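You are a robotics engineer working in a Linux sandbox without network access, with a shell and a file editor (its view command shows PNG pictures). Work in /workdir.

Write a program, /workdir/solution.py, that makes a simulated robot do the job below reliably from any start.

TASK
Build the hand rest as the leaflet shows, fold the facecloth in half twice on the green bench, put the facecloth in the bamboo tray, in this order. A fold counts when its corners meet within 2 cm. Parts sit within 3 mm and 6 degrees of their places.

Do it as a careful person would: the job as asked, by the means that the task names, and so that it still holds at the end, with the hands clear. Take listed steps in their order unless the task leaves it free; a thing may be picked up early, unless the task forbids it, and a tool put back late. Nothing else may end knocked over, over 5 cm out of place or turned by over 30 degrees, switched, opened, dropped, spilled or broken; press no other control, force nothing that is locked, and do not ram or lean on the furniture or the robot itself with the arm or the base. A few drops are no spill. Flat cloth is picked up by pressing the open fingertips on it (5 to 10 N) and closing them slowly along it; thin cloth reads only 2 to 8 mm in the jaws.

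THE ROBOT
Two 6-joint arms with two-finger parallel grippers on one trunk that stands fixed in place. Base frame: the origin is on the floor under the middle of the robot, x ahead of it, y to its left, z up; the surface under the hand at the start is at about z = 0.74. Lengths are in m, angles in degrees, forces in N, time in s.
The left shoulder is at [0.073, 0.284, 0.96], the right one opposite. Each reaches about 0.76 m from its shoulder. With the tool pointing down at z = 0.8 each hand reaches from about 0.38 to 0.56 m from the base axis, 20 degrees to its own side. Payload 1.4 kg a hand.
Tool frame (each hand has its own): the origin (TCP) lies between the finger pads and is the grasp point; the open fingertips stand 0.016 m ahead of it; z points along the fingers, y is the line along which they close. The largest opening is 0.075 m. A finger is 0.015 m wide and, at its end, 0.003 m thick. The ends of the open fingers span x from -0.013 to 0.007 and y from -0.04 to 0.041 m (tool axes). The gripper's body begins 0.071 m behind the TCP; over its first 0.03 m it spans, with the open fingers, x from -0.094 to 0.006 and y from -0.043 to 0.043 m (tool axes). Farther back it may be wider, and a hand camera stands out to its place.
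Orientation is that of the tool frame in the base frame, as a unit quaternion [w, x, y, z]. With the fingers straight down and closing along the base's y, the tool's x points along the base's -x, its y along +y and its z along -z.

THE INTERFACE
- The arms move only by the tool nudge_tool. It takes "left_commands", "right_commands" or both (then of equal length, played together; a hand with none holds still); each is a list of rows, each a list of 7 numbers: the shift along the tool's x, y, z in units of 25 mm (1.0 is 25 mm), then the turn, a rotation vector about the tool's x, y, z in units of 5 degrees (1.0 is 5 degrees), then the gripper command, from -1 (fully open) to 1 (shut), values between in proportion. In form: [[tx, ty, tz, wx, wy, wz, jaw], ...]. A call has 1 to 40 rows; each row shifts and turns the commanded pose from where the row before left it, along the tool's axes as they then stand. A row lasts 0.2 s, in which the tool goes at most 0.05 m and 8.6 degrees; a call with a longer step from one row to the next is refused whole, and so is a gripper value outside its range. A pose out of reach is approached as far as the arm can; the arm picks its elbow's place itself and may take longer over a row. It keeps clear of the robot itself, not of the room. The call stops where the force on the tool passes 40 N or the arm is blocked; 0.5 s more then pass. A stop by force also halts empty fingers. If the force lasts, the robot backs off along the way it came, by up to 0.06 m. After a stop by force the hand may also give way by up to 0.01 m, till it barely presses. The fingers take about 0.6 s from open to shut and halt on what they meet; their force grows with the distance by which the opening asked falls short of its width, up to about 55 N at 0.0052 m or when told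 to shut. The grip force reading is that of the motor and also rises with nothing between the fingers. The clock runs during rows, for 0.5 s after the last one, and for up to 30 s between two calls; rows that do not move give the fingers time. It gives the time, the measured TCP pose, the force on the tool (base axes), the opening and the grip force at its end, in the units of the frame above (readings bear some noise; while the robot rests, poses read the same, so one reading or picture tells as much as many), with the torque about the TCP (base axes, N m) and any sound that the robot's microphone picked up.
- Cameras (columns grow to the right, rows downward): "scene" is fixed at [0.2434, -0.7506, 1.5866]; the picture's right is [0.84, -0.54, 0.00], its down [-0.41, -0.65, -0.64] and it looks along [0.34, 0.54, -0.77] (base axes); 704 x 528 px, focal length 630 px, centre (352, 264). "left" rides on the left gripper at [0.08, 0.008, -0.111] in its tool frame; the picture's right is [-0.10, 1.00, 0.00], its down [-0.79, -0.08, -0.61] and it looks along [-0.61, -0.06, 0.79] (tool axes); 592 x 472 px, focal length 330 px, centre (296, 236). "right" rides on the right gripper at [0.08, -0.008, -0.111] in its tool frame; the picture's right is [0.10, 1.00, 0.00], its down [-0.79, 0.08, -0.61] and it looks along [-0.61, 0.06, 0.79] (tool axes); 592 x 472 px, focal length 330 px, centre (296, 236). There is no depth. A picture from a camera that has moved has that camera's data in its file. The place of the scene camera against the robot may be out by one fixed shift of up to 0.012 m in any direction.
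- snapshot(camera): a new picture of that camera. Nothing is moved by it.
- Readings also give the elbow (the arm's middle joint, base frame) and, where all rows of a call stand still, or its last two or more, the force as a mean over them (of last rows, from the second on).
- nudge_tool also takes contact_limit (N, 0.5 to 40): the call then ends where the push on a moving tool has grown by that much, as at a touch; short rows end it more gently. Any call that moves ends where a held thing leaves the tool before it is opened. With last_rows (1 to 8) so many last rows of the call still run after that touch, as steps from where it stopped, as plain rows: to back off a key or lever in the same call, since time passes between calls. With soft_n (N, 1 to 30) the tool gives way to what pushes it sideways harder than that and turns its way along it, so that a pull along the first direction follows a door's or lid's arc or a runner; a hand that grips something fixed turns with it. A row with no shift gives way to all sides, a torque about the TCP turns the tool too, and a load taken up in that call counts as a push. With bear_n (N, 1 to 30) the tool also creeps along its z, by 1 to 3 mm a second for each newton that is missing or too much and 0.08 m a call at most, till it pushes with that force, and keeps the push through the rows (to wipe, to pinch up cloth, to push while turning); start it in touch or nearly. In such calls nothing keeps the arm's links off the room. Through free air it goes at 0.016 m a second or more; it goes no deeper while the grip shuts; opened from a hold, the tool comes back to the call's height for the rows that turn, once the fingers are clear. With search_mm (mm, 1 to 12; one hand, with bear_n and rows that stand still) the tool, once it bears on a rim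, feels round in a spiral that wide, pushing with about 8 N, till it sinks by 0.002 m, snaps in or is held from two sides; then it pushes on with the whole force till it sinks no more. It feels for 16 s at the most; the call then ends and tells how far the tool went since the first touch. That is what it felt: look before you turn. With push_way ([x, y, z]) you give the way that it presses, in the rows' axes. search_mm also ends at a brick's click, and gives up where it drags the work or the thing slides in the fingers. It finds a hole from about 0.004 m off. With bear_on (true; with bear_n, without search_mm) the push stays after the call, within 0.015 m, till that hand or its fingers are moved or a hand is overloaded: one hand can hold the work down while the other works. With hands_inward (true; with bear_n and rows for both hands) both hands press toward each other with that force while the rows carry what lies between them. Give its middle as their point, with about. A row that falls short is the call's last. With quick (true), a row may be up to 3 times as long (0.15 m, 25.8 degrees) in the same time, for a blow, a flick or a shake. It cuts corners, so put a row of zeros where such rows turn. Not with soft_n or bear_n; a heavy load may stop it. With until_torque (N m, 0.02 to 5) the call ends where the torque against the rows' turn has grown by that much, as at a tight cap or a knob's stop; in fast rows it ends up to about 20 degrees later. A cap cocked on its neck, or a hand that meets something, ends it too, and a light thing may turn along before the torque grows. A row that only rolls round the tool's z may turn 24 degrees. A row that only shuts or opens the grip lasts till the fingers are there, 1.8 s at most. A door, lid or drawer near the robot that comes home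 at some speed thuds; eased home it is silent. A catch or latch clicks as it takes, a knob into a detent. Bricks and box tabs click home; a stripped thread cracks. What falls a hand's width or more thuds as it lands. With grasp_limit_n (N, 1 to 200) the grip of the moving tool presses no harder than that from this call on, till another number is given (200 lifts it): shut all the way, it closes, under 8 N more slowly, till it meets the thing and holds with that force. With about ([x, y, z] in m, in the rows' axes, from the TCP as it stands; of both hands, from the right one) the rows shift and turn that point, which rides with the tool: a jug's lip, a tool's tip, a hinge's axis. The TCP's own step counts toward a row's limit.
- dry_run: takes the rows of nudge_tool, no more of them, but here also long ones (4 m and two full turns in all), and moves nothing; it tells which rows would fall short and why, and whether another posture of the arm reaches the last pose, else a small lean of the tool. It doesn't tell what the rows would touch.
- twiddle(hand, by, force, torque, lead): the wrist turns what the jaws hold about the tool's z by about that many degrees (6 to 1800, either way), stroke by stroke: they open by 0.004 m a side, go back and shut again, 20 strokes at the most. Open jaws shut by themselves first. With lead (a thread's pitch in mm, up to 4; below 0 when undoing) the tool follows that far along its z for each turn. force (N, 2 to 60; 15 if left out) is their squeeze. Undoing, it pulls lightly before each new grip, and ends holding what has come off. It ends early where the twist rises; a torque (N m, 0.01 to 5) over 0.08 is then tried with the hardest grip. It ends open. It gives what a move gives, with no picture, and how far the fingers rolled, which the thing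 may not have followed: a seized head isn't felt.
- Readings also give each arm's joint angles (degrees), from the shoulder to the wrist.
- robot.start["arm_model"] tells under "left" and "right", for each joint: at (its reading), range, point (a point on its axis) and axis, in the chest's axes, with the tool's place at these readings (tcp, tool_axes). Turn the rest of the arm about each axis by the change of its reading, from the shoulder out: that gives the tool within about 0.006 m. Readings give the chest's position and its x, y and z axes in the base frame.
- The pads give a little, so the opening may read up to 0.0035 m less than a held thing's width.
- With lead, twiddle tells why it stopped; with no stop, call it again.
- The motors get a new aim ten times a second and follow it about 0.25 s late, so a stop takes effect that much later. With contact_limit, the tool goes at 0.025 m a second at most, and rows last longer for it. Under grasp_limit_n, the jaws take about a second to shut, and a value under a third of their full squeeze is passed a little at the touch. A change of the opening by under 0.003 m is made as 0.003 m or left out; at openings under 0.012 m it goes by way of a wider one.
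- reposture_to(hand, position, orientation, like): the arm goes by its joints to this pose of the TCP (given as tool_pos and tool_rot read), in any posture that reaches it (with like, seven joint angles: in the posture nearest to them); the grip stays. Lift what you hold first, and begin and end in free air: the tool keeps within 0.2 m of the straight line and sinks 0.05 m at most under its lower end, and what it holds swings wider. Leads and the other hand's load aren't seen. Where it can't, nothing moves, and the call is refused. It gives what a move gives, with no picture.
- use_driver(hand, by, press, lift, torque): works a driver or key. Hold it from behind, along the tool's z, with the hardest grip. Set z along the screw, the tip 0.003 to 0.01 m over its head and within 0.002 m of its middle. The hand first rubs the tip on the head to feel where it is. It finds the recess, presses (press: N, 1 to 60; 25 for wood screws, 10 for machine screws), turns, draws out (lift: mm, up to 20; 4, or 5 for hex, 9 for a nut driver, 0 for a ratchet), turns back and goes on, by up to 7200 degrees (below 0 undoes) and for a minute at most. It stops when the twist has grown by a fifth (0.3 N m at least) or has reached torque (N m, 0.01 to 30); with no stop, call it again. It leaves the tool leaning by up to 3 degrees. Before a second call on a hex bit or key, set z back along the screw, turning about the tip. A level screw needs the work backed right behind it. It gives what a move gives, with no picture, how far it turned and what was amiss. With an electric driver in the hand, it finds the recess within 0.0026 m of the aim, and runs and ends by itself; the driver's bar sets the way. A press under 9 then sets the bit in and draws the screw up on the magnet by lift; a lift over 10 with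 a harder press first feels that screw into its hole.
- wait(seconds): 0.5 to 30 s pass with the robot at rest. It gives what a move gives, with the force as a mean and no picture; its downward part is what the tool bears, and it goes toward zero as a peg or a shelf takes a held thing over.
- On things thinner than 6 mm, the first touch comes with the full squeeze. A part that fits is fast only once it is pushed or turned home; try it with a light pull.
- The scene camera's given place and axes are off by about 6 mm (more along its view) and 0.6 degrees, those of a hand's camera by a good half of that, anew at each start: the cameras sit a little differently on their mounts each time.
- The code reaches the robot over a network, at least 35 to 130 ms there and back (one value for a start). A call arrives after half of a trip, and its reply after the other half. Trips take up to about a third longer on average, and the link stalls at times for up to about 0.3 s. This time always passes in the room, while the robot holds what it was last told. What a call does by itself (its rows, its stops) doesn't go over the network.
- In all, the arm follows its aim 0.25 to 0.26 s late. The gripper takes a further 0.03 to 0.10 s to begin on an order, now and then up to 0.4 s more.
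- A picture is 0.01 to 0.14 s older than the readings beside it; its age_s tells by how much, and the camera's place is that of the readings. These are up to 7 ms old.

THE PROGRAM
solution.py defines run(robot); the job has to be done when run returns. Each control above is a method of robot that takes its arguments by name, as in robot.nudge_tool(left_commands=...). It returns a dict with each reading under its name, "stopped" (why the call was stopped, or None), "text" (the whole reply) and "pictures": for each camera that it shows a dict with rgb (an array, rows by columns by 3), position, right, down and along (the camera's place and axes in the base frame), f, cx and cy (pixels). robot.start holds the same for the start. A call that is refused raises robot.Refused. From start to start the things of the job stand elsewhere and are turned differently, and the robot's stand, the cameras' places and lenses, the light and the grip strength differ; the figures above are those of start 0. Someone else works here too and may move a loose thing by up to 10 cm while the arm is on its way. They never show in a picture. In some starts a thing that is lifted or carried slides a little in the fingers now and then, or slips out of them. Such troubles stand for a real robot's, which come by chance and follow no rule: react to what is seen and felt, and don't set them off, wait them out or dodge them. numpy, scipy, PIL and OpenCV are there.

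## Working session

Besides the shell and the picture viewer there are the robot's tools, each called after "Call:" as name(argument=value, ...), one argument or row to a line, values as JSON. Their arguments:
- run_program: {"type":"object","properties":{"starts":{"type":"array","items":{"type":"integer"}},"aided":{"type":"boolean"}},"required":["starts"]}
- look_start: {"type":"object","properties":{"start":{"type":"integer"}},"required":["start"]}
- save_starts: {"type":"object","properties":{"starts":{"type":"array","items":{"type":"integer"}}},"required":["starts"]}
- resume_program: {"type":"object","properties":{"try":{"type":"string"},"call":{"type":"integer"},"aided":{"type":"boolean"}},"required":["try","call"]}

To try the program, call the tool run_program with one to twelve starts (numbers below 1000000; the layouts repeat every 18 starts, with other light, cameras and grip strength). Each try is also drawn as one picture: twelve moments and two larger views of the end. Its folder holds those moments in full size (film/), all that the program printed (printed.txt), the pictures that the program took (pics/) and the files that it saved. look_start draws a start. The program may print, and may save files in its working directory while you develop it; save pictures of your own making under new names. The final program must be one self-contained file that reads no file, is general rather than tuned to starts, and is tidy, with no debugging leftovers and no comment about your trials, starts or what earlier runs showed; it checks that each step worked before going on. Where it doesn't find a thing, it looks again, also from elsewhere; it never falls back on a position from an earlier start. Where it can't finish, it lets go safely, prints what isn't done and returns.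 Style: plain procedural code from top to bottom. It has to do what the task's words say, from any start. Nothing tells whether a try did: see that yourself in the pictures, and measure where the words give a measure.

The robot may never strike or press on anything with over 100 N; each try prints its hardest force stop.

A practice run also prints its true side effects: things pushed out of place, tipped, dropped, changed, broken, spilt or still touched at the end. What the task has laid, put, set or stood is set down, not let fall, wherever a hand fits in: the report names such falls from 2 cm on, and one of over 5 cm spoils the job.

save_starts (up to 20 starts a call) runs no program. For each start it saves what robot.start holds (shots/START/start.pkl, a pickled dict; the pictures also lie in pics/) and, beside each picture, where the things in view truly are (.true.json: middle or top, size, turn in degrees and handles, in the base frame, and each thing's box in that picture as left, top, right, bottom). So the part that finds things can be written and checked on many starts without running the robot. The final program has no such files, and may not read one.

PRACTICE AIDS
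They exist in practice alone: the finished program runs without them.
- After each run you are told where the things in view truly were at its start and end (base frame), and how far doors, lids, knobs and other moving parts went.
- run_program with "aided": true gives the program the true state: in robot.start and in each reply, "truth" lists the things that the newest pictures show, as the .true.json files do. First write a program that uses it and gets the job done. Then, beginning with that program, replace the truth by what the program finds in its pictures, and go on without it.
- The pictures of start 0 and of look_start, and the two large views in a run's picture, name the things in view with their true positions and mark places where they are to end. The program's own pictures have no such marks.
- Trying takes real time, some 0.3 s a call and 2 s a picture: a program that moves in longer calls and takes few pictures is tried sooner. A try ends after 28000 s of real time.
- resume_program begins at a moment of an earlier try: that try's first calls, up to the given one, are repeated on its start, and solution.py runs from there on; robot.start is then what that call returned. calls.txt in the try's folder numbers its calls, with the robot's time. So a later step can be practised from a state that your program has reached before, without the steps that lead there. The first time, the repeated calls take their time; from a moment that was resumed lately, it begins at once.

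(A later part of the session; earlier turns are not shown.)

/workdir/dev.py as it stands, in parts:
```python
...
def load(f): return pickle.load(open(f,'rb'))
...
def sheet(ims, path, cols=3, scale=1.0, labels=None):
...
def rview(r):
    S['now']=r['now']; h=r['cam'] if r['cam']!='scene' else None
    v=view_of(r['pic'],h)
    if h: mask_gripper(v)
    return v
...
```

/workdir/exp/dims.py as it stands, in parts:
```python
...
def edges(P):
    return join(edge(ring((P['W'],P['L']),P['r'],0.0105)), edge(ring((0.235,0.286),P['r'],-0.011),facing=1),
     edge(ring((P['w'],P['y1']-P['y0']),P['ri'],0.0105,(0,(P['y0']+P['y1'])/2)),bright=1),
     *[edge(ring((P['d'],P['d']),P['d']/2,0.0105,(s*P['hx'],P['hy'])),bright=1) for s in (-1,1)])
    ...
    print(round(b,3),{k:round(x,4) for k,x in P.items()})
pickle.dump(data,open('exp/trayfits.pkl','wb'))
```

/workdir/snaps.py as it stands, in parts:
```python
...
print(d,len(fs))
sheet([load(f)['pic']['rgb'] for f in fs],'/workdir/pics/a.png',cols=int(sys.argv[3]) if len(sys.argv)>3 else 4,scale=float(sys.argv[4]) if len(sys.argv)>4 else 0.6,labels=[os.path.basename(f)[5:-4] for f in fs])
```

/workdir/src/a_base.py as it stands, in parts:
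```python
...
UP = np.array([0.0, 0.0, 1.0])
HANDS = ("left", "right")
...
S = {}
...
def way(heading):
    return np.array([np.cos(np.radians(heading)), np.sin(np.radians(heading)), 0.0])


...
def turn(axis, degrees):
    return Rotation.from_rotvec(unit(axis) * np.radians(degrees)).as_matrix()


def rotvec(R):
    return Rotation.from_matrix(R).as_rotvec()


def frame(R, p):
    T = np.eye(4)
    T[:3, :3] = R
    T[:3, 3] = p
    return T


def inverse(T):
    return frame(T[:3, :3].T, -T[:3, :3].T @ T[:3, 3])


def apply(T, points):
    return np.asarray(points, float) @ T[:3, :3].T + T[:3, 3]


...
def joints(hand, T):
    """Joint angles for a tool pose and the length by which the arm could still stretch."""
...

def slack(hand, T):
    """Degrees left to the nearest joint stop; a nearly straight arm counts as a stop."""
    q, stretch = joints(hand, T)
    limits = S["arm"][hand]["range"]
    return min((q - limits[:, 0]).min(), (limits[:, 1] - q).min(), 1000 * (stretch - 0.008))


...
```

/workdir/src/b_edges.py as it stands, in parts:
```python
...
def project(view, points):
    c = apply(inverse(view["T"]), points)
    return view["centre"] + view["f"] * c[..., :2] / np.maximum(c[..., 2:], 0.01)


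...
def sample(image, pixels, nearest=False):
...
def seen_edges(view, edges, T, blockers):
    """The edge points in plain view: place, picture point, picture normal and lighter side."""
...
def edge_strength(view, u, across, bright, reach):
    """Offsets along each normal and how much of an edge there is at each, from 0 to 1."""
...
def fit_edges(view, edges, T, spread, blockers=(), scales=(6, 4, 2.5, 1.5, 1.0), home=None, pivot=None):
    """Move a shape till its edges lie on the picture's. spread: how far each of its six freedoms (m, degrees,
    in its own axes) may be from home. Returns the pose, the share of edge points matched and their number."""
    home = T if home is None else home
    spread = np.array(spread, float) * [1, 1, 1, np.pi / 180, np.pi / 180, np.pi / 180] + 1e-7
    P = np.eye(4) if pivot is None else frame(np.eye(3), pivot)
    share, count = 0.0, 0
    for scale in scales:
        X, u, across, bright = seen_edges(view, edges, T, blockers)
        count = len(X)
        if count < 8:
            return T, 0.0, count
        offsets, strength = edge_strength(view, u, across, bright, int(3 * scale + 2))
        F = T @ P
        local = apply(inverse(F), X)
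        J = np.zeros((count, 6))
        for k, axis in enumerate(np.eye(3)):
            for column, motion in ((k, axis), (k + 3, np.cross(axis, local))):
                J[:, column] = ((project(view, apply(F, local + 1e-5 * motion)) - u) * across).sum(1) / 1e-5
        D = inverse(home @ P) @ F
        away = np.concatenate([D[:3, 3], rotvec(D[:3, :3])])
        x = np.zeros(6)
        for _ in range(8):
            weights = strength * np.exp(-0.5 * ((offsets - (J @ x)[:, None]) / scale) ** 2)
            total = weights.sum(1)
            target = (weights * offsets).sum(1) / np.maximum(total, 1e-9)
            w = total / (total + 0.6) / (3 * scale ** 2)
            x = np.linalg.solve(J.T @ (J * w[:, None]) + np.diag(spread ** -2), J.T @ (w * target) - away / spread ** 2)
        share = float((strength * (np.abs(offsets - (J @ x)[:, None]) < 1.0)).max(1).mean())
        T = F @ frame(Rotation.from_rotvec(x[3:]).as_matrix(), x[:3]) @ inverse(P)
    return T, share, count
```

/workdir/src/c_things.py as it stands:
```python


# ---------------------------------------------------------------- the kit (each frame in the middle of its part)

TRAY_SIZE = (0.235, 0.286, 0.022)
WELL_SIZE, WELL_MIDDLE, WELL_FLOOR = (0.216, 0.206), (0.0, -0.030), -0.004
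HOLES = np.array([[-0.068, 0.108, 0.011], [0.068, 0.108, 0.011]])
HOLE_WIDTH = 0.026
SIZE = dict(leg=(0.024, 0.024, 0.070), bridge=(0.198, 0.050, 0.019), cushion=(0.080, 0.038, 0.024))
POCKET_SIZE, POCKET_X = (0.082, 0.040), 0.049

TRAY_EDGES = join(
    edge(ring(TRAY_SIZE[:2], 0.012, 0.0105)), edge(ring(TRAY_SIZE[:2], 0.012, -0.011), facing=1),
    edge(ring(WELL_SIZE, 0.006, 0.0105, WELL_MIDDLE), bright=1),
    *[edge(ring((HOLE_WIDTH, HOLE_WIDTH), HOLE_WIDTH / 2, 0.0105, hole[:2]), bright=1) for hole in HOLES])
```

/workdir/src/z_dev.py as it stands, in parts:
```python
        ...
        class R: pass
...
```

```bash
cd /workdir; cat > exp/dims2.py <<'EOF'
exec(open('/workdir/exp/dims.py').read().split("P=dict")[0])
P={'W': 0.235, 'L': 0.2865, 'r': 0.0115, 'w': 0.2185, 'y0': -0.135, 'y1': 0.0735, 'ri': 0.006, 'd': 0.024, 'hx': 0.0695, 'hy': 0.110}
E=edges(P); data=pickle.load(open('exp/trayfits.pkl','rb'))
res=0.0004; xs=np.arange(-0.13,0.13,res); ys=np.arange(0.16,-0.16,-res); G=np.stack(np.meshgrid(xs,ys),-1)
acc={z:[0,0] for z in (0.011,0.015)}
for d in data:
    v=rview(load(d['f'])); best=None
    piv=apply(inverse(d['T0']),v['read'][:3,3])
    rng=np.random.default_rng(0)
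    for k in range(5):
        T=d['T']@frame(turn(rng.normal(size=3),0.7*(k>0)),rng.normal(size=3)*0.003*(k>0))
        T,sh,n=fit_edges(v,E,T,[.006,.006,.006,4,4,4],[(T@a,b) for a,b in d['rel']],scales=(4,2.5,1.5,1,1),home=d['T0'],pivot=piv)
        if best is None or sh>best[1]: best=(T,sh)
    d['T'],d['sh']=best; d['read']=v['read']; d['mount']=v['mount']
    if d['sh']>0.8 and d['hand']=='right':
        for z in acc:
            u=project(v,apply(d['T'],np.dstack([G,np.full(G.shape[:2],z)])))
            w=sample(v['free'],u,True).astype(np.float32)[...,None]
            acc[z][0]=acc[z][0]+w*sample(v['rgb'],u); acc[z][1]=acc[z][1]+w
pickle.dump(data,open('exp/trayfits.pkl','wb'))
print(np.round([d['sh'] for d in data],2))
ims=[]
for z in acc:
    im=(acc[z][0]/np.maximum(acc[z][1],1)).astype(np.uint8)
    for x in np.arange(-0.12,0.121,0.01):
        for y in np.arange(-0.15,0.151,0.01): im[int(round((0.16-y)/res)),int(round((x+0.13)/res))]=(0,0,255)
    ims.append(im)
sheet(ims,'pics/a.png',2,1.4)
for s in sorted(set(d['s'] for d in data)):
  for d in data:
    if d['s']==s and s in (5,16):
        true=d['T0']@inverse(d['T'])@d['read']; R=d['read']
        print(s,d['hand'][0],round(d['sh'],2),joints(d['hand'],R)[0].round(0),'dp',((true[:3,3]-R[:3,3])*1000).round(1),'dq',(joints(d['hand'],true)[0]-joints(d['hand'],R)[0]).round(1))
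EOF
time python3 exp/dims2.py
```

```text
[0.9  0.91 0.97 0.91 0.96 0.96 0.94 0.95 0.95 0.96 0.97 0.92 0.91 0.97 0.97 0.95 0.93 0.97 0.95 0.97 0.95 0.95 0.97 0.96 0.98 0.96 0.97 0.94 0.95 0.92 0.93 0.94 0.98 0.96 0.91 0.98 0.93 0.96 0.93
 0.92 0.91 0.94 0.96 0.95 0.66 0.67 0.95 0.61 0.55 0.58 0.95 0.96 0.97 0.94 0.9  0.96 0.96 0.87 0.94 0.88 0.86 0.94 0.9  0.88 0.95 0.95 0.84 0.9  0.92 0.95 0.91 0.91 0.95 0.94 0.98 0.93 0.97 0.91
 0.92 0.93 0.91 0.92 0.82 0.89 0.91 0.96 0.96 0.94 0.74 0.98 0.92 0.95 0.89 0.96 0.97 0.88 0.96 0.93 0.92 0.91 0.95 0.89 0.7  0.89 0.84 0.88 0.88 0.95 0.94 0.87 0.97 0.97 0.95 0.91 0.94 0.97 0.97
 0.96 0.95 0.98 0.98 0.96 0.98 0.96 0.94 0.97 0.94 0.95 0.9  0.93 0.92 0.97]
5 r 0.74 [ -4.  14. 109.  45.  83. -95.] dp [ 5.9  8.9 -2.1] dq [ 1.2  2.4 -2.9  1.7 -0.5  2.1]
5 r 0.98 [ 22. -10. 105.  72.  97. -58.] dp [ 0.1  1.3 -2.9] dq [-0.7  0.3  0.1 -0.3 -1.4  0.9]
5 r 0.92 [ 28. -17. 147.  32.  99. -39.] dp [ 0.4 -1.  -0.9] dq [-1.6  0.3 -0.3  0.2 -1.7  0.1]
5 r 0.95 [  2.  16. 108.  50. 100. -11.] dp [ 0.4  0.2 -0.3] dq [-0.9 -0.  -0.2  0.  -1.6  0.7]
5 r 0.89 [ -8.  -1. 107.  76.  89.  -9.] dp [ 4.2  1.5 -0.7] dq [-0.7  0.6 -0.5 -0.4 -1.4  0.8]
5 r 0.96 [  4.  -5.  96.  79. 107.  16.] dp [ 0.6  0.3 -1.5] dq [-1.1  0.   0.1 -0.3 -1.6  0.5]
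5 r 0.97 [ 29.  13. 112.  36. 113.  37.] dp [ 0.2 -4.8 -1.6] dq [-1.5 -0.4  0.6 -0.4 -1.7  0. ]
5 r 0.88 [  4. -16. 143.  28.  89.  48.] dp [-0.3 -1.1  0.4] dq [-1.3 -0.1  0.2 -0.1 -1.5  0.3]
5 r 0.96 [ 40.   6. 119.  35.  92.  72.] dp [-2.3 -6.4  1.5] dq [-1.3 -1.3  1.2  0.2 -1.5  0.2]
5 r 0.93 [ 33.   2. 121.  42.  93.  72.] dp [-2.3 -4.4 -0.1] dq [-1.2 -1.   1.2 -0.2 -1.4  0.1]
5 r 0.92 [ 49.  -1. 130.  32. 113.  86.] dp [-2.5 -6.8 -1.1] dq [-1.4 -1.5  1.7 -0.4 -1.6 -0. ]
5 r 0.91 [ 33. -17. 122.  58. 114.  91.] dp [-3.2 -2.6 -2.1] dq [-1.1 -1.1  1.2 -0.3 -1.6  0.2]
5 r 0.95 [  2.  -7. 126.  45.  86.  93.] dp [-1.2 -1.8  0.6] dq [-1.1 -0.4  0.5  0.  -1.4  0.4]
5 r 0.89 [ 53.  -0.  88.  72. 106.  99.] dp [-2.9 -5.1 -2.2] dq [-0.6 -1.2  1.6 -0.1 -1.1  0.9]
5 l 0.7 [ 26.  41.  66.  55.  75. -78.] dp [ 2.6  0.4 -4.7] dq [-1.1 -3.2  7.6 -8.6 -2.7  2.4]
5 l 0.89 [ 59.  31.  89.  30.  83. -23.] dp [ -6.2 -15.1   3.9] dq [ 1.9 -1.   2.2 -5.4  2.1  3.9]
5 l 0.84 [ 52.  21.  67.  69.  82. -15.] dp [ -1.4 -12.8   9.4] dq [ 1.  -1.1  0.2 -3.   0.4  3.4]
5 l 0.88 [38. 40. 75. 34. 63.  1.] dp [ -4.3 -12.7   3.6] dq [ 1.7 -2.6  4.8 -6.9  2.2  3.7]
5 l 0.88 [ 45.   9. 100.  36.  93.  14.] dp [ -2.5 -13.5   8.3] dq [ 2.1 -1.5  1.5 -3.7  2.4  4. ]
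5 l 0.95 [38. 33. 49. 68. 64. 30.] dp [ -4.4 -13.9  -0.2] dq [ 2.  -4.4  8.3 -8.9  2.2  4. ]
5 l 0.94 [61. 29. 72. 60. 96. 48.] dp [ -6.  -16.7   0. ] dq [ 2.1 -1.5  3.1 -5.4  1.9  4.4]
5 l 0.87 [37. 14. 95. 64. 62. 55.] dp [ 0.8 -5.4  4.9] dq [ 0.3 -1.6  1.3 -2.7 -0.6  1.9]
16 r 0.84 [-25.  -4. 113.  52.  64. -92.] dp [-2.5 -5.2  6. ] dq [-1.4  0.  -1.4  1.5 -0.7  1. ]
16 r 0.9 [ 11.  -3. 116.  51. 103. -61.] dp [-2.6 -2.2  5.4] dq [-0.7 -1.4  0.   0.2 -0.4  1.9]
16 r 0.92 [-25. -15. 113.  48.  79. -43.] dp [-4.9 -1.5  4.1] dq [-1.6 -1.2  0.2  0.4 -1.5  1.2]
16 r 0.95 [  5. -11.  99.  80.  82. -44.] dp [-3.7 -4.6  3.6] dq [-1.4 -1.4  0.3  0.1 -0.3  1.1]
16 r 0.91 [ -3.   3. 120.  50.  96. -42.] dp [-0.6 -1.6  6. ] dq [-0.8 -1.4 -0.1  0.3 -0.4  1.6]
16 r 0.91 [ -9. -29. 116.  69.  73.   7.] dp [-5.5 -4.8  4.1] dq [-2.9 -1.4 -0.   1.3 -1.4 -0.3]
16 r 0.95 [-16. -11.  95.  78.  76.  10.] dp [-4.7 -3.2  4.5] dq [-1.8 -1.3  0.2  0.5 -0.8  0.8]
16 r 0.94 [  9.  29.  83.  67. 115.  30.] dp [-1.3 -0.   4. ] dq [-0.2 -1.8  1.5 -0.9 -0.1  2.3]
16 r 0.98 [-13.  30.  88.  56.  87.  36.] dp [-0.8 -0.7  5.7] dq [-0.3 -1.6  1.1 -0.4 -0.   2.1]
16 r 0.93 [-31. -25. 151.  32.  84.  53.] dp [-3.   1.9 11.9] dq [-0.2 -3.3 -1.   3.8  0.1  2.2]
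16 r 0.97 [-17.  15. 100.  54.  69.  54.] dp [-1.8 -4.7  5.3] dq [-1.  -1.2  0.5  0.2 -0.1  1.7]
16 r 0.91 [27. 23. 97. 47. 97. 67.] dp [-2.9 -3.8  6.7] dq [-0.3 -2.   1.4  0.2  0.2  2.4]
16 r 0.92 [18. 23. 83. 61. 81. 69.] dp [-2.9 -1.9  4.5] dq [-0.  -1.5  1.2  0.   0.4  2.2]
16 r 0.93 [ 23.  19.  88.  55. 122.  88.] dp [-4.4  1.6  3.9] dq [ 0.6 -1.8  1.8 -0.4  0.4  3.2]
16 l 0.91 [  44.   25.  100.   23.   85. -101.] dp [ -1.6 -10.5   2.4] dq [ 2.4  0.2  0.9 -3.6  4.1  1.8]
16 l 0.92 [ 42.  30.  68.  59.  68. -48.] dp [ -0.9 -10.5  -4.3] dq [ 2.1 -1.1  3.2 -4.9  3.4  1.8]
16 l 0.82 [ 48.  31.  85.  51.  80. -39.] dp [  1.3 -10.3  -4.8] dq [ 1.9 -0.   1.4 -4.   3.1  2. ]
16 l 0.89 [ 66.  46.  61.  51.  93. -28.] dp [ -1.7 -12.   -0.9] dq [ 1.7  1.6 -2.  -0.9  3.5  1.7]
16 l 0.91 [42. 25. 72. 77. 93. 23.] dp [-0.5 -5.1 -1.5] dq [ 1.4 -1.5  2.5 -3.   1.9  1. ]
16 l 0.96 [57. 41. 54. 60. 65. 74.] dp [ -3.9 -14.4  -7. ] dq [ 2.2 -0.2  1.6 -4.1  3.9  2. ]
16 l 0.96 [ 58.  39.  59.  52. 103.  86.] dp [ -1.8 -13.1   0.1] dq [ 1.9  1.  -0.8 -1.7  3.4  1.7]
16 l 0.94 [56. 34. 75. 55. 84. 97.] dp [ -3.7 -15.2  -5.8] dq [ 2.6  0.5  0.5 -3.3  3.8  2.2]
real	0m18.680s
user	0m18.132s
sys	0m0.791s
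```

View /workdir/pics/a.png

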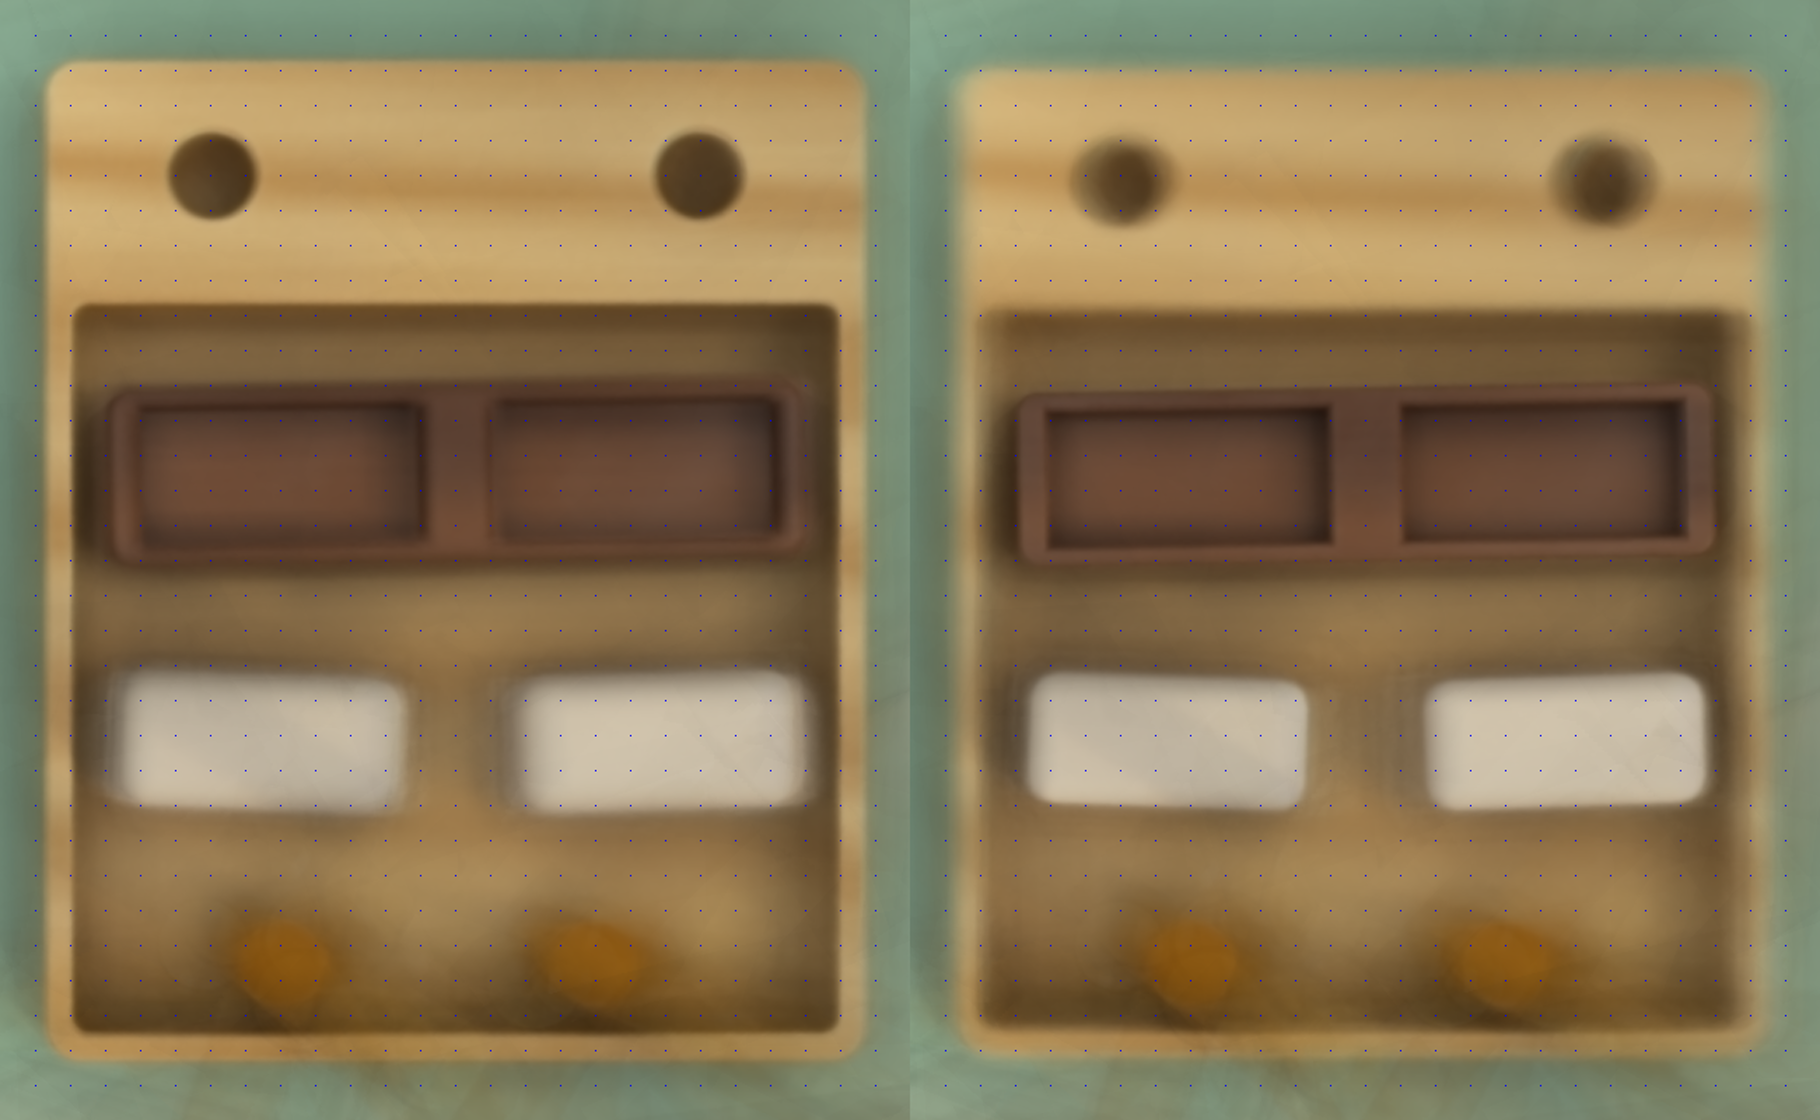

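```bash
cd /workdir; python3 - <<'EOF'
s=open('src/c_things.py').read()
s=s.replace("(0.216, 0.206), (0.0, -0.030)","(0.2185, 0.2085), (0.0, -0.0308)").replace("[[-0.068, 0.108, 0.011], [0.068, 0.108, 0.011]]","[[-0.0695, 0.110, 0.011], [0.0695, 0.110, 0.011]]").replace("HOLE_WIDTH = 0.026","HOLE_WIDTH = 0.0245").replace("0.049","0.0505").replace("0.012,","0.0115,")
open('src/c_things.py','w').write(s)
s=open('src/b_edges.py').read()
s=s.replace("""            x = np.linalg.solve(J.T @ (J * w[:, None]) + np.diag(spread ** -2), J.T @ (w * target) - away / spread ** 2)
""","""            firmness = J.T @ (J * w[:, None])
            x = np.linalg.solve(firmness + np.diag(spread ** -2), J.T @ (w * target) - away / spread ** 2)
""").replace("    return T, share, count\n","    return dict(T=T, share=share, count=count, firmness=firmness)\n").replace("return T, 0.0, count","return dict(T=T, share=0.0, count=count, firmness=np.zeros((6, 6)))").replace("    share, count = 0.0, 0\n","")
open('src/b_edges.py','w').write(s)
s=open('src/a_base.py').read()
s=s.replace('''def slack(hand, T):''','''def joint_axes(hand, T):
    """A point on each joint's axis and its direction, with the tool at T."""
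    arm = S["arm"][hand]
    l1, l2, l3 = arm["links"]
    q = joints(hand, T)[0]
    out, side = way(q[0] * arm["sign"]), way(q[0] * arm["sign"] + 90)
    link = lambda angle: np.sin(np.radians(angle)) * out + np.cos(np.radians(angle)) * UP
    shoulder, wrist = arm["base"] + arm["offset"] * out, apply(T, arm["wrist"])
    last = link(q[1] + q[2] + q[3])
    points = [arm["base"], shoulder, shoulder + l1 * link(q[1]), wrist - l3 * last, wrist, wrist]
    return np.array(points), np.array([UP, side, side, side, np.cross(side, last), T[:3, 2]])


def jacobian(hand, T):
    """Shift of the TCP and turn of the tool (base axes) for a turn of each joint."""
    points, axes = joint_axes(hand, T)
    return np.vstack([np.cross(axes, T[:3, 3] - points).T, axes.T])


def slack(hand, T):''')
open('src/a_base.py','w').write(s)
EOF
cat > exp/calib.py <<'EOF'
exec(open('/workdir/dev.py').read())
data=pickle.load(open('exp/trayfits.pkl','rb'))
if 'info' not in data[0]:
  for d in data:
    v=rview(load(d['f'])); r=fit_edges(v,TRAY_EDGES,d['T'],[.02,.02,.02,9,9,9],[(d['T']@a,b) for a,b in d['rel']],scales=(1.5,1,1))
    d.update(T=r['T'],sh=r['share'],info=r['firmness'])
  pickle.dump(data,open('exp/trayfits.pkl','wb'))
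def small(x): return frame(Rotation.from_rotvec(x[3:]).as_matrix(),x[:3])
def gravity(hand,T):
    P,A=joint_axes(hand,T)
    ms=[(1.5,(P[1]+P[2])/2,2),(1.0,(P[2]+P[3])/2,3),(0.45,(P[3]+P[4])/2,4),(0.4,P[4],5),(0.7,P[4]+0.07*T[:3,2],6)]
    return np.array([sum(m*9.81*np.cross(c-P[j],-UP)@A[j] for m,c,k in ms if k>j) for j in range(6)])
def true(d,x,mode):
    dq=x[:6]+ (x[12:18]*d['g'] if mode>=1 else 0)
    T=d['read']; P,A=d['ax']
    for j in range(5,-1,-1):
        R=Rotation.from_rotvec(A[j]*dq[j]).as_matrix(); T=frame(R,P[j]-R@P[j])@T
    return T
for d in data: d['g']=gravity(d['hand'],d['read']); d['ax']=joint_axes(d['hand'],d['read'])
for mode in (0,1):
  print('mode',mode)
  for s in sorted(set(d['s'] for d in data)):
    for h in HANDS:
        D=[d for d in data if d['s']==s and d['hand']==h and d['sh']>0.86]
        if len(D)<5: continue
        sig=np.array([.04]*6+[.003]*3+[.007]*3+[.002,.002,.002,.01,.01,.001]+[.0004]*2+[.004])
        def res(x,raw=False):
            out=[]
            for d in D:
                C=true(d,x,mode)@d['mount']@small(x[6:12])
                E=inverse(d['T'])@d['read']@d['mount']@inverse(C)@d['T0']@small([x[18],x[19],0,0,0,x[20]])
                e=np.r_[E[:3,3],rotvec(E[:3,:3])]
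                if raw:
                    p=apply(inverse(d['T']),d['read'][:3,3]); out.append(np.r_[(apply(E,p)-p)*1000,np.degrees(e[3:]),e[:3]*1000]); continue
                cov=np.linalg.inv(d['info'])+np.diag([.0004]*3+[.002]*3)**2
                out+=list(np.linalg.solve(np.linalg.cholesky(cov),e))
            return np.array(out) if raw else np.r_[out,x/sig]
        r=least_squares(res,np.zeros(21),x_scale=sig); x=r.x
        print(s,h[0],len(D),'rms',np.sqrt((res(x,True)**2).mean(0)).round(2),'dq',np.degrees(x[:6]).round(1),'m',(x[6:9]*1000).round(1),np.degrees(x[9:12]).round(1),np.degrees(x[13:17]).round(2) if mode else '')
EOF
python3 exp/calib.py
```

```text
mode 0
1 l 8 rms [2.24 0.78 1.63 0.25 0.43 0.17 0.87 0.78 1.42] dq [-0.2  0.5 -0.  -1.6  1.   3.2] m [-0.   3.4 -1.4] [-0.1 -0.3  0. ] 
1 r 14 rms [3.02 2.3  3.96 0.35 0.72 0.2  1.2  1.2  2.62] dq [ 0.6 -0.9  1.5 -3.3  1.1  3. ] m [-0.5  4.5 -5.3] [-0.2 -0.   0.1] 
5 l 7 rms [1.09 3.98 3.39 0.56 0.35 0.34 2.09 1.1  2.93] dq [-1.1 -0.4  0.4 -3.7 -0.3 -2.2] m [-0.1 -4.2 -1.2] [-0.4  0.5  0.3] 
5 r 12 rms [1.4  1.92 1.04 0.25 0.29 0.17 0.89 1.3  0.73] dq [-1.2 -0.2  0.8 -0.4 -1.8  0.9] m [-1.   1.5 -1.9] [-0.3 -0.1 -0. ] 
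8 l 8 rms [1.68 1.47 1.47 0.31 0.24 0.18 1.25 1.24 1.11] dq [-0.9  0.8 -0.3 -0.9 -2.2  2.7] m [-0.7  0.8 -1.2] [-0.2  0.4  0.5] 
8 r 14 rms [1.66 1.61 1.45 0.41 0.35 0.17 0.78 0.89 1.04] dq [ 0.3 -0.7  1.1 -1.9  0.1 -0.5] m [ 2.3 -0.2  5. ] [-0.  -0.  -0.1] 
10 l 8 rms [3.35 2.34 1.11 0.33 0.48 0.35 1.11 0.83 1.03] dq [-0.8  0.2 -0.  -0.7 -2.   1.9] m [-3.1  0.   1.3] [ 0.2 -0.1  0.2] 
10 r 14 rms [0.97 0.92 0.99 0.18 0.29 0.12 1.06 1.08 0.56] dq [ 0.5 -0.2  0.7 -0.5  0.8 -0.4] m [ 0.8  2.5 -2. ] [-0.1 -0.4 -0.3] 
13 l 6 rms [6.49 5.14 6.45 0.5  1.8  0.54 0.81 1.46 3.92] dq [-0.5  1.2 -1.2  0.  -1.2  2.6] m [ 0.5 -5.5  2.8] [ 0.1 -0.2 -0. ] 
13 r 9 rms [2.73 1.71 3.54 0.38 0.38 0.15 2.17 2.37 3.58] dq [ 1.7  2.5 -2.6  5.5 -0.6  1.1] m [ 2.6 -2.5 13.2] [0.2 0.1 0.1] 
16 l 7 rms [2.3  1.43 2.42 0.3  0.55 0.27 1.17 1.35 1.31] dq [-1.1  1.  -1.1 -1.5 -2.5  0. ] m [ 0.4 -3.6 -1.5] [-0.3 -0.   0. ] 
16 r 13 rms [1.75 3.65 3.82 0.29 0.43 0.19 1.68 2.6  2.37] dq [-0.4 -0.3  0.6 -0.8 -0.2  2.8] m [-1.2  3.3 -7. ] [-0.3 -0.2  0. ] 
mode 1
1 l 8 rms [1.63 0.52 1.59 0.21 0.3  0.15 0.83 0.6  1.28] dq [-0.2 -0.7 -0.3 -1.8  0.9  3.1] m [0.2 2.5 0.2] [-0.1 -0.3 -0.1] [0.07 0.16 0.07 0.66]
1 r 14 rms [3.03 2.23 4.01 0.37 0.75 0.2  1.07 1.03 2.33] dq [ 0.6 -2.5  1.9 -3.4  1.1  3.3] m [-0.4  5.  -4.1] [-0.1 -0.   0.1] [0.17 0.03 0.48 0.89]
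5 l 7 rms [1.3  3.38 3.19 0.38 0.49 0.29 1.71 0.95 2.16] dq [-1.  -2.6  2.1 -4.3 -0.3 -2. ] m [-0.5 -1.4  0.9] [-0.1  0.4  0.3] [ 0.15 -0.06 -0.16 -0.68]
5 r 12 rms [1.21 1.61 0.98 0.18 0.21 0.13 0.88 1.03 0.83] dq [-1.  -1.   0.7 -0.5 -1.5  0.8] m [-1.2  0.8  0.2] [-0.1 -0.1  0. ] [0.06 0.03 1.2  0.58]
8 l 8 rms [1.42 1.33 1.3  0.21 0.23 0.17 1.07 1.23 0.99] dq [-1.   0.6 -0.9 -1.2 -2.4  2.6] m [-0.3  0.9 -1.2] [-0.3  0.3  0.3] [ 0.01  0.16  0.39 -0.44]
8 r 14 rms [1.53 1.54 1.28 0.41 0.29 0.14 0.74 0.51 0.8 ] dq [ 0.3 -1.4  0.7 -2.1  0.1 -0.5] m [2.  0.8 5.4] [ 0.1  0.1 -0. ] [ 0.11  0.11  0.15 -0.43]
10 l 8 rms [3.36 2.05 1.   0.31 0.42 0.34 1.29 0.72 0.92] dq [-1.   0.5 -1.7 -0.8 -2.2  1.7] m [-2.7 -0.   1. ] [ 0.1 -0.1  0.1] [-0.03  0.32  0.   -0.38]
10 r 14 rms [0.9  0.91 0.78 0.21 0.23 0.11 0.88 1.01 0.23] dq [ 0.6 -0.7 -0.  -0.9  0.9 -0.5] m [ 0.4  3.3 -2. ] [-0.  -0.4 -0.3] [ 0.05  0.22  0.34 -0.52]
13 l 6 rms [6.19 4.82 6.9  0.49 1.93 0.52 0.59 1.29 4.08] dq [-0.6  1.3  0.1 -0.9 -1.4  2.5] m [ 1.  -5.7  3.1] [ 0.1 -0.2 -0.1] [-0.04 -0.11  0.7  -0.29]
13 r 9 rms [3.06 1.58 2.25 0.39 0.6  0.15 2.35 1.31 1.76] dq [ 2.2  3.8 -1.   5.2 -0.   1.5] m [ 2.5 -1.6 14.7] [0.4 0.4 0.3] [-0.33 -0.3   0.95  0.27]
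16 l 7 rms [1.25 1.02 1.89 0.22 0.34 0.22 0.9  1.33 0.92] dq [-1.3 -1.  -0.4 -1.8 -2.7  0.1] m [ 0.4 -3.8 -0.1] [-0.3 -0.1 -0. ] [ 0.14  0.02 -0.19  0.08]
16 r 13 rms [1.24 3.57 3.97 0.23 0.44 0.2  2.05 2.67 2.24] dq [-0.3 -1.7  1.  -0.7 -0.1  2.8] m [-1.4  2.1 -3.9] [-0.1 -0.1  0.1] [ 0.1  -0.02  0.7   0.93]
```

```bash
cd /workdir; cat > exp/lens.py <<'EOF'
exec(open('/workdir/dev.py').read())
data=pickle.load(open('exp/trayfits.pkl','rb'))
def small(x): return frame(Rotation.from_rotvec(x[3:]).as_matrix(),x[:3])
for s in sorted(set(d['s'] for d in data)):
    for h in HANDS:
        D=[d for d in data if d['s']==s and d['hand']==h and d['sh']>0.86]
        if len(D)<5: continue
        obs=[]
        for d in D:
            v=rview(load(d['f'])); X,u,a,b=seen_edges(v,TRAY_EDGES,d['T'],[(d['T']@a,b) for a,b in d['rel']])
            o,st=edge_strength(v,u,a,b,3); w=st*np.exp(-o**2/4); k=w.max(1)>0.5
            m=u+a*((w*o).sum(1)/w.sum(1))[:,None]
            obs.append((apply(inverse(d['T']),X[k]),m[k],a[k],inverse(v['T'])@d['T']))
        def res(x,use):
            out=[]; L=x[:4]*use
            for i,(X,m,a,C) in enumerate(obs):
                c=apply(C@small(x[4+6*i:10+6*i]),X); n=c[:,:2]/c[:,2:]
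                n=n*(1+L[1]*(n**2).sum(1))[:,None]
                out.append(((v['centre']+L[2:4]*100+v['f']*(1+L[0])*n-m)*a).sum(1))
            return np.concatenate(out+[x[:4]*1e-3])
        o=[]
        for use in ([0,0,0,0],[1,1,0,0],[1,1,1,1]):
            r=least_squares(res,np.zeros(4+6*len(obs)),args=(np.array(use),),loss='soft_l1',f_scale=0.4,max_nfev=10); o+=[round(float(np.sqrt((r.fun**2).mean())),3),r.x[:sum(use)].round(3)]
        print(s,h,v['f'],*o)
EOF
time python3 exp/lens.py
```

```text
1 left 330.4 0.382 [] 0.381 [ 0.001 -0.003] 0.361 [-0.01   0.004  0.01  -0.084]
1 right 330.4 0.418 [] 0.418 [-0.001 -0.002] 0.414 [-0.008 -0.003  0.006 -0.026]
5 left 330.4 0.427 [] 0.427 [-0.005 -0.002] 0.392 [-0.02   0.01   0.027 -0.171]
5 right 330.4 0.388 [] 0.388 [-0.001  0.001] 0.373 [-0.02  -0.002 -0.012 -0.072]
8 left 330.4 0.421 [] 0.416 [-0.002  0.005] 0.408 [-0.014  0.007  0.013 -0.057]
8 right 330.4 0.359 [] 0.358 [ 0.    -0.002] 0.35 [-0.003 -0.003  0.006 -0.026]
10 left 330.4 0.512 [] 0.513 [-0.005  0.002] 0.504 [-0.013  0.002 -0.002 -0.073]
10 right 330.4 0.371 [] 0.37 [-0.003 -0.001] 0.354 [-0.014 -0.     0.01  -0.045]
13 left 330.4 0.43 [] 0.43 [-0.004 -0.002] 0.429 [-0.009  0.006 -0.009 -0.041]
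13 right 330.4 0.385 [] 0.383 [-0.002 -0.001] 0.356 [-0.017 -0.002 -0.02  -0.053]
16 left 330.4 0.455 [] 0.451 [-0.004  0.009] 0.446 [-0.007  0.017  0.013 -0.055]
16 right 330.4 0.457 [] 0.457 [ 0.    -0.001] 0.449 [-0.009 -0.002 -0.004 -0.044]
real	0m9.112s
user	0m17.336s
sys	0m0.163s
```

```bash
cd /workdir; cat > exp/calib2.py <<'EOF'
exec(open('/workdir/exp/calib.py').read().split("def true(")[0])
for d in data: d['g']=gravity(d['hand'],d['read']); d['ax']=joint_axes(d['hand'],d['read']); d['J']=jacobian(d['hand'],d['read'])
def basis(d,mode):
    J=d['J']; A=d['ax'][1]; side=A[1]; out=np.cross(side,UP); R=d['read'][:3,:3]
    cols=[];sig=[]
    Z=np.zeros(3)
    if 'q' in mode: cols+=list(J.T); sig+=[.04]*6
    if 's' in mode: cols+=list(J.T); sig+=[.006]*6
    if 'r' in mode: cols+=[np.r_[Z,a] for a in A[[3,4,5]]]; sig+=[.05]*3
    if 'p' in mode: cols+=[np.r_[Z,a] for a in (side,out,UP)]; sig+=[.05]*3
    if 'b' in mode: cols+=[np.r_[Z,a] for a in np.eye(3)]; sig+=[.05]*3
    if 't' in mode: cols+=[np.r_[a,Z] for a in (side,out,UP)]; sig+=[.01]*3
    if 'T' in mode: cols+=[np.r_[a,Z] for a in np.eye(3)]; sig+=[.01]*3
    if 'g' in mode: cols+=[J[:,j]*d['g'][j] for j in (1,2,3,4)]; sig+=[.002,.002,.01,.01]
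    return np.array(cols).T,np.array(sig)
for mode in ('q','qg','qt','qT','qtg','sr','srg','srt','sp','sb','qr','qrtg'):
  tot=[];ms=[];c=0
  for s in sorted(set(d['s'] for d in data)):
    for h in HANDS:
        D=[d for d in data if d['s']==s and d['hand']==h and d['sh']>0.88]
        if len(D)<5: continue
        for d in D: d['B'],sg=basis(d,mode)
        sig=np.r_[[.003]*3+[.007]*3+[.0004]*2+[.004],sg]
        def res(x,raw=False):
            out=[]
            for d in D:
                tw=d['B']@x[9:]; T=frame(Rotation.from_rotvec(tw[3:]).as_matrix()@d['read'][:3,:3],d['read'][:3,3]+tw[:3])
                C=T@d['mount']@small(x[:6])
                E=inverse(d['T'])@d['read']@d['mount']@inverse(C)@d['T0']@small([x[6],x[7],0,0,0,x[8]])
                e=np.r_[E[:3,3],rotvec(E[:3,:3])]
                if raw:
                    p=apply(inverse(d['T']),d['read'][:3,3]); out.append(np.r_[(apply(E,p)-p)*1000,np.degrees(e[3:]),e[:3]*1000]); continue
                cov=np.linalg.inv(d['info'])+np.diag([.0004]*3+[.002]*3)**2
                out+=list(np.linalg.solve(np.linalg.cholesky(cov),e))
            return np.array(out) if raw else np.r_[out,x/sig]
        r=least_squares(res,np.zeros(len(sig)),x_scale=sig,loss='soft_l1',f_scale=2); x=r.x; c+=r.cost
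        tot.append(res(x,True)); ms.append(x[:3]*1000)
        if mode in sys.argv: print(s,h[0],len(D),np.sqrt((tot[-1]**2).mean(0)).round(1),(x[:3]*1000).round(1),np.degrees(x[9:]).round(1))
  print(mode,round(c),np.sqrt((np.vstack(tot)**2).mean(0)).round(2),'mount rms',np.sqrt((np.array(ms)**2).mean(0)).round(1))
EOF
python3 exp/calib2.py srg
```

```text
q 882 [2.58 2.36 2.78 0.31 0.6  0.22 1.07 1.48 1.85] mount rms [1.4 2.9 4.4]
qg 667 [2.49 2.2  2.79 0.29 0.61 0.21 1.19 1.3  1.68] mount rms [1.5 2.9 4.7]
qt 700 [2.54 2.1  2.65 0.27 0.59 0.21 1.12 1.31 1.64] mount rms [1.3 3.3 4.4]
qT 559 [2.5  2.28 2.73 0.31 0.6  0.22 0.96 1.3  1.76] mount rms [1.3 2.8 3.7]
qtg 581 [2.53 2.06 2.74 0.26 0.61 0.21 1.18 1.29 1.64] mount rms [1.4 3.2 5.5]
sr 914 [2.52 2.31 2.89 0.29 0.6  0.22 1.11 1.43 1.9 ] mount rms [1.5 2.9 3.9]
1 l 8 [1.2 0.9 1.4 0.2 0.2 0.1 0.6 0.7 1.4] [ 2.2  2.  -0.2] [-0.1  0.  -0.2 -0.6  1.6  0.1 -0.9 -0.9  3.2  0.  -0.   0.2  0.7]
1 r 14 [3.1 2.2 4.  0.4 0.7 0.2 1.  1.  2.4] [ 0.8  4.  -3.1] [ 0.6 -1.   0.4 -2.1  0.9  0.  -0.9  0.2  3.4  0.1  0.   0.2  0.6]
5 r 11 [1.1 1.1 1.  0.1 0.2 0.1 0.8 0.9 0.7] [-1.5  1.3 -0.7] [-0.9 -0.6  0.2 -0.1 -2.  -0.  -0.2  0.6  0.9  0.   0.1  0.6  0.6]
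8 l 8 [1.5 1.1 1.5 0.1 0.3 0.2 0.9 1.3 1.1] [2.1 0.3 0.7] [-0.8  0.4 -0.1 -0.4 -1.7  0.  -0.6 -0.7  2.8  0.  -0.   0.4  0.2]
8 r 14 [1.5 1.3 1.5 0.3 0.3 0.1 0.8 0.5 1.1] [0.9 0.2 4.5] [ 0.3 -0.8  0.1 -1.5 -0.3 -0.  -0.5  0.6 -0.7  0.1  0.1 -0.  -0.5]
10 l 8 [3.1 2.5 1.6 0.3 0.5 0.3 1.4 0.7 1.5] [-1.  -0.   0.4] [-0.6  0.  -0.2 -0.7 -0.4  0.  -0.  -1.8  1.9  0.   0.1 -0.2 -0.3]
10 r 14 [1.  0.7 0.8 0.2 0.2 0.1 0.8 0.9 0.4] [-0.3  2.3 -2.2] [ 0.7 -0.3 -0.  -0.2  0.8 -0.  -0.5  0.2 -0.5  0.   0.1  0.3 -0.1]
13 l 6 [6.8 5.1 7.1 0.5 2.  0.5 0.6 1.8 4.3] [ 1.8 -7.3  5.6] [-0.3  0.2 -0.1 -0.3 -0.2  0.  -0.4 -1.3  2.4  0.  -0.1  0.6 -0.1]
13 r 8 [2.2 1.4 2.3 0.2 0.4 0.1 2.  1.2 1.9] [ 3.4 -1.5 11. ] [ 1.1  0.2  0.5  1.8  0.   0.   2.7 -0.6  1.4 -0.1  0.   1.2 -0.3]
16 l 6 [0.9 1.3 1.9 0.1 0.3 0.1 0.5 0.8 1.3] [-0.4 -1.2 -0.5] [-1.  -0.4 -0.4 -0.5 -1.  -0.  -1.1 -1.7  0.1  0.2 -0.2 -0.7 -0. ]
16 r 13 [1.2 3.5 3.8 0.2 0.4 0.2 1.9 2.6 2.2] [ 0.5  2.3 -4.4] [-0.3 -0.8  0.1  0.  -0.2  0.  -0.7  0.1  2.9  0.1  0.   0.6  0.5]
srg 745 [2.42 2.18 2.83 0.26 0.61 0.21 1.15 1.29 1.81] mount rms [1.6 2.9 4.3]
srt 792 [2.52 2.12 2.7  0.26 0.6  0.21 1.08 1.29 1.71] mount rms [1.4 3.2 4.1]
sp 951 [2.56 2.3  2.86 0.29 0.6  0.27 1.09 1.39 1.86] mount rms [1.7 2.9 4. ]
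sb 913 [2.45 2.41 2.73 0.31 0.58 0.27 1.06 1.3  1.62] mount rms [1.5 3.  4.1]
qr 799 [2.5  2.27 2.72 0.29 0.59 0.22 1.06 1.41 1.86] mount rms [1.2 2.9 3.9]
qrtg 555 [2.51 2.06 2.74 0.25 0.62 0.21 1.15 1.27 1.58] mount rms [1.6 3.1 5.3]
```

```bash
cd /workdir; python3 - <<'EOF'
exec(open('/workdir/dev.py').read())
fs=sorted(glob.glob('runs/006_start10/snap*right*pkl'))
a=np.median([load(f)['pic']['rgb'] for f in fs[:14]],axis=0).astype(np.uint8)
ims=[]
for im in (a,load(fs[-2])['pic']['rgb']):
    im=(255*(im/255.)**0.55).astype(np.uint8)
    im=cv2.resize(im[170:400],None,fx=3,fy=3,interpolation=cv2.INTER_CUBIC)
    for x in range(0,592,20):
        for y in range(180,400,20): cv2.circle(im,(x*3+1,(y-170)*3+1),1+2*(x%100==0 and y%100==0),(255,0,0),-1)
    ims.append(im)
sheet(ims,'pics/a.png',1)
print(load(fs[-2])['now']['right_opening'])
EOF
```

```text
0.025
```

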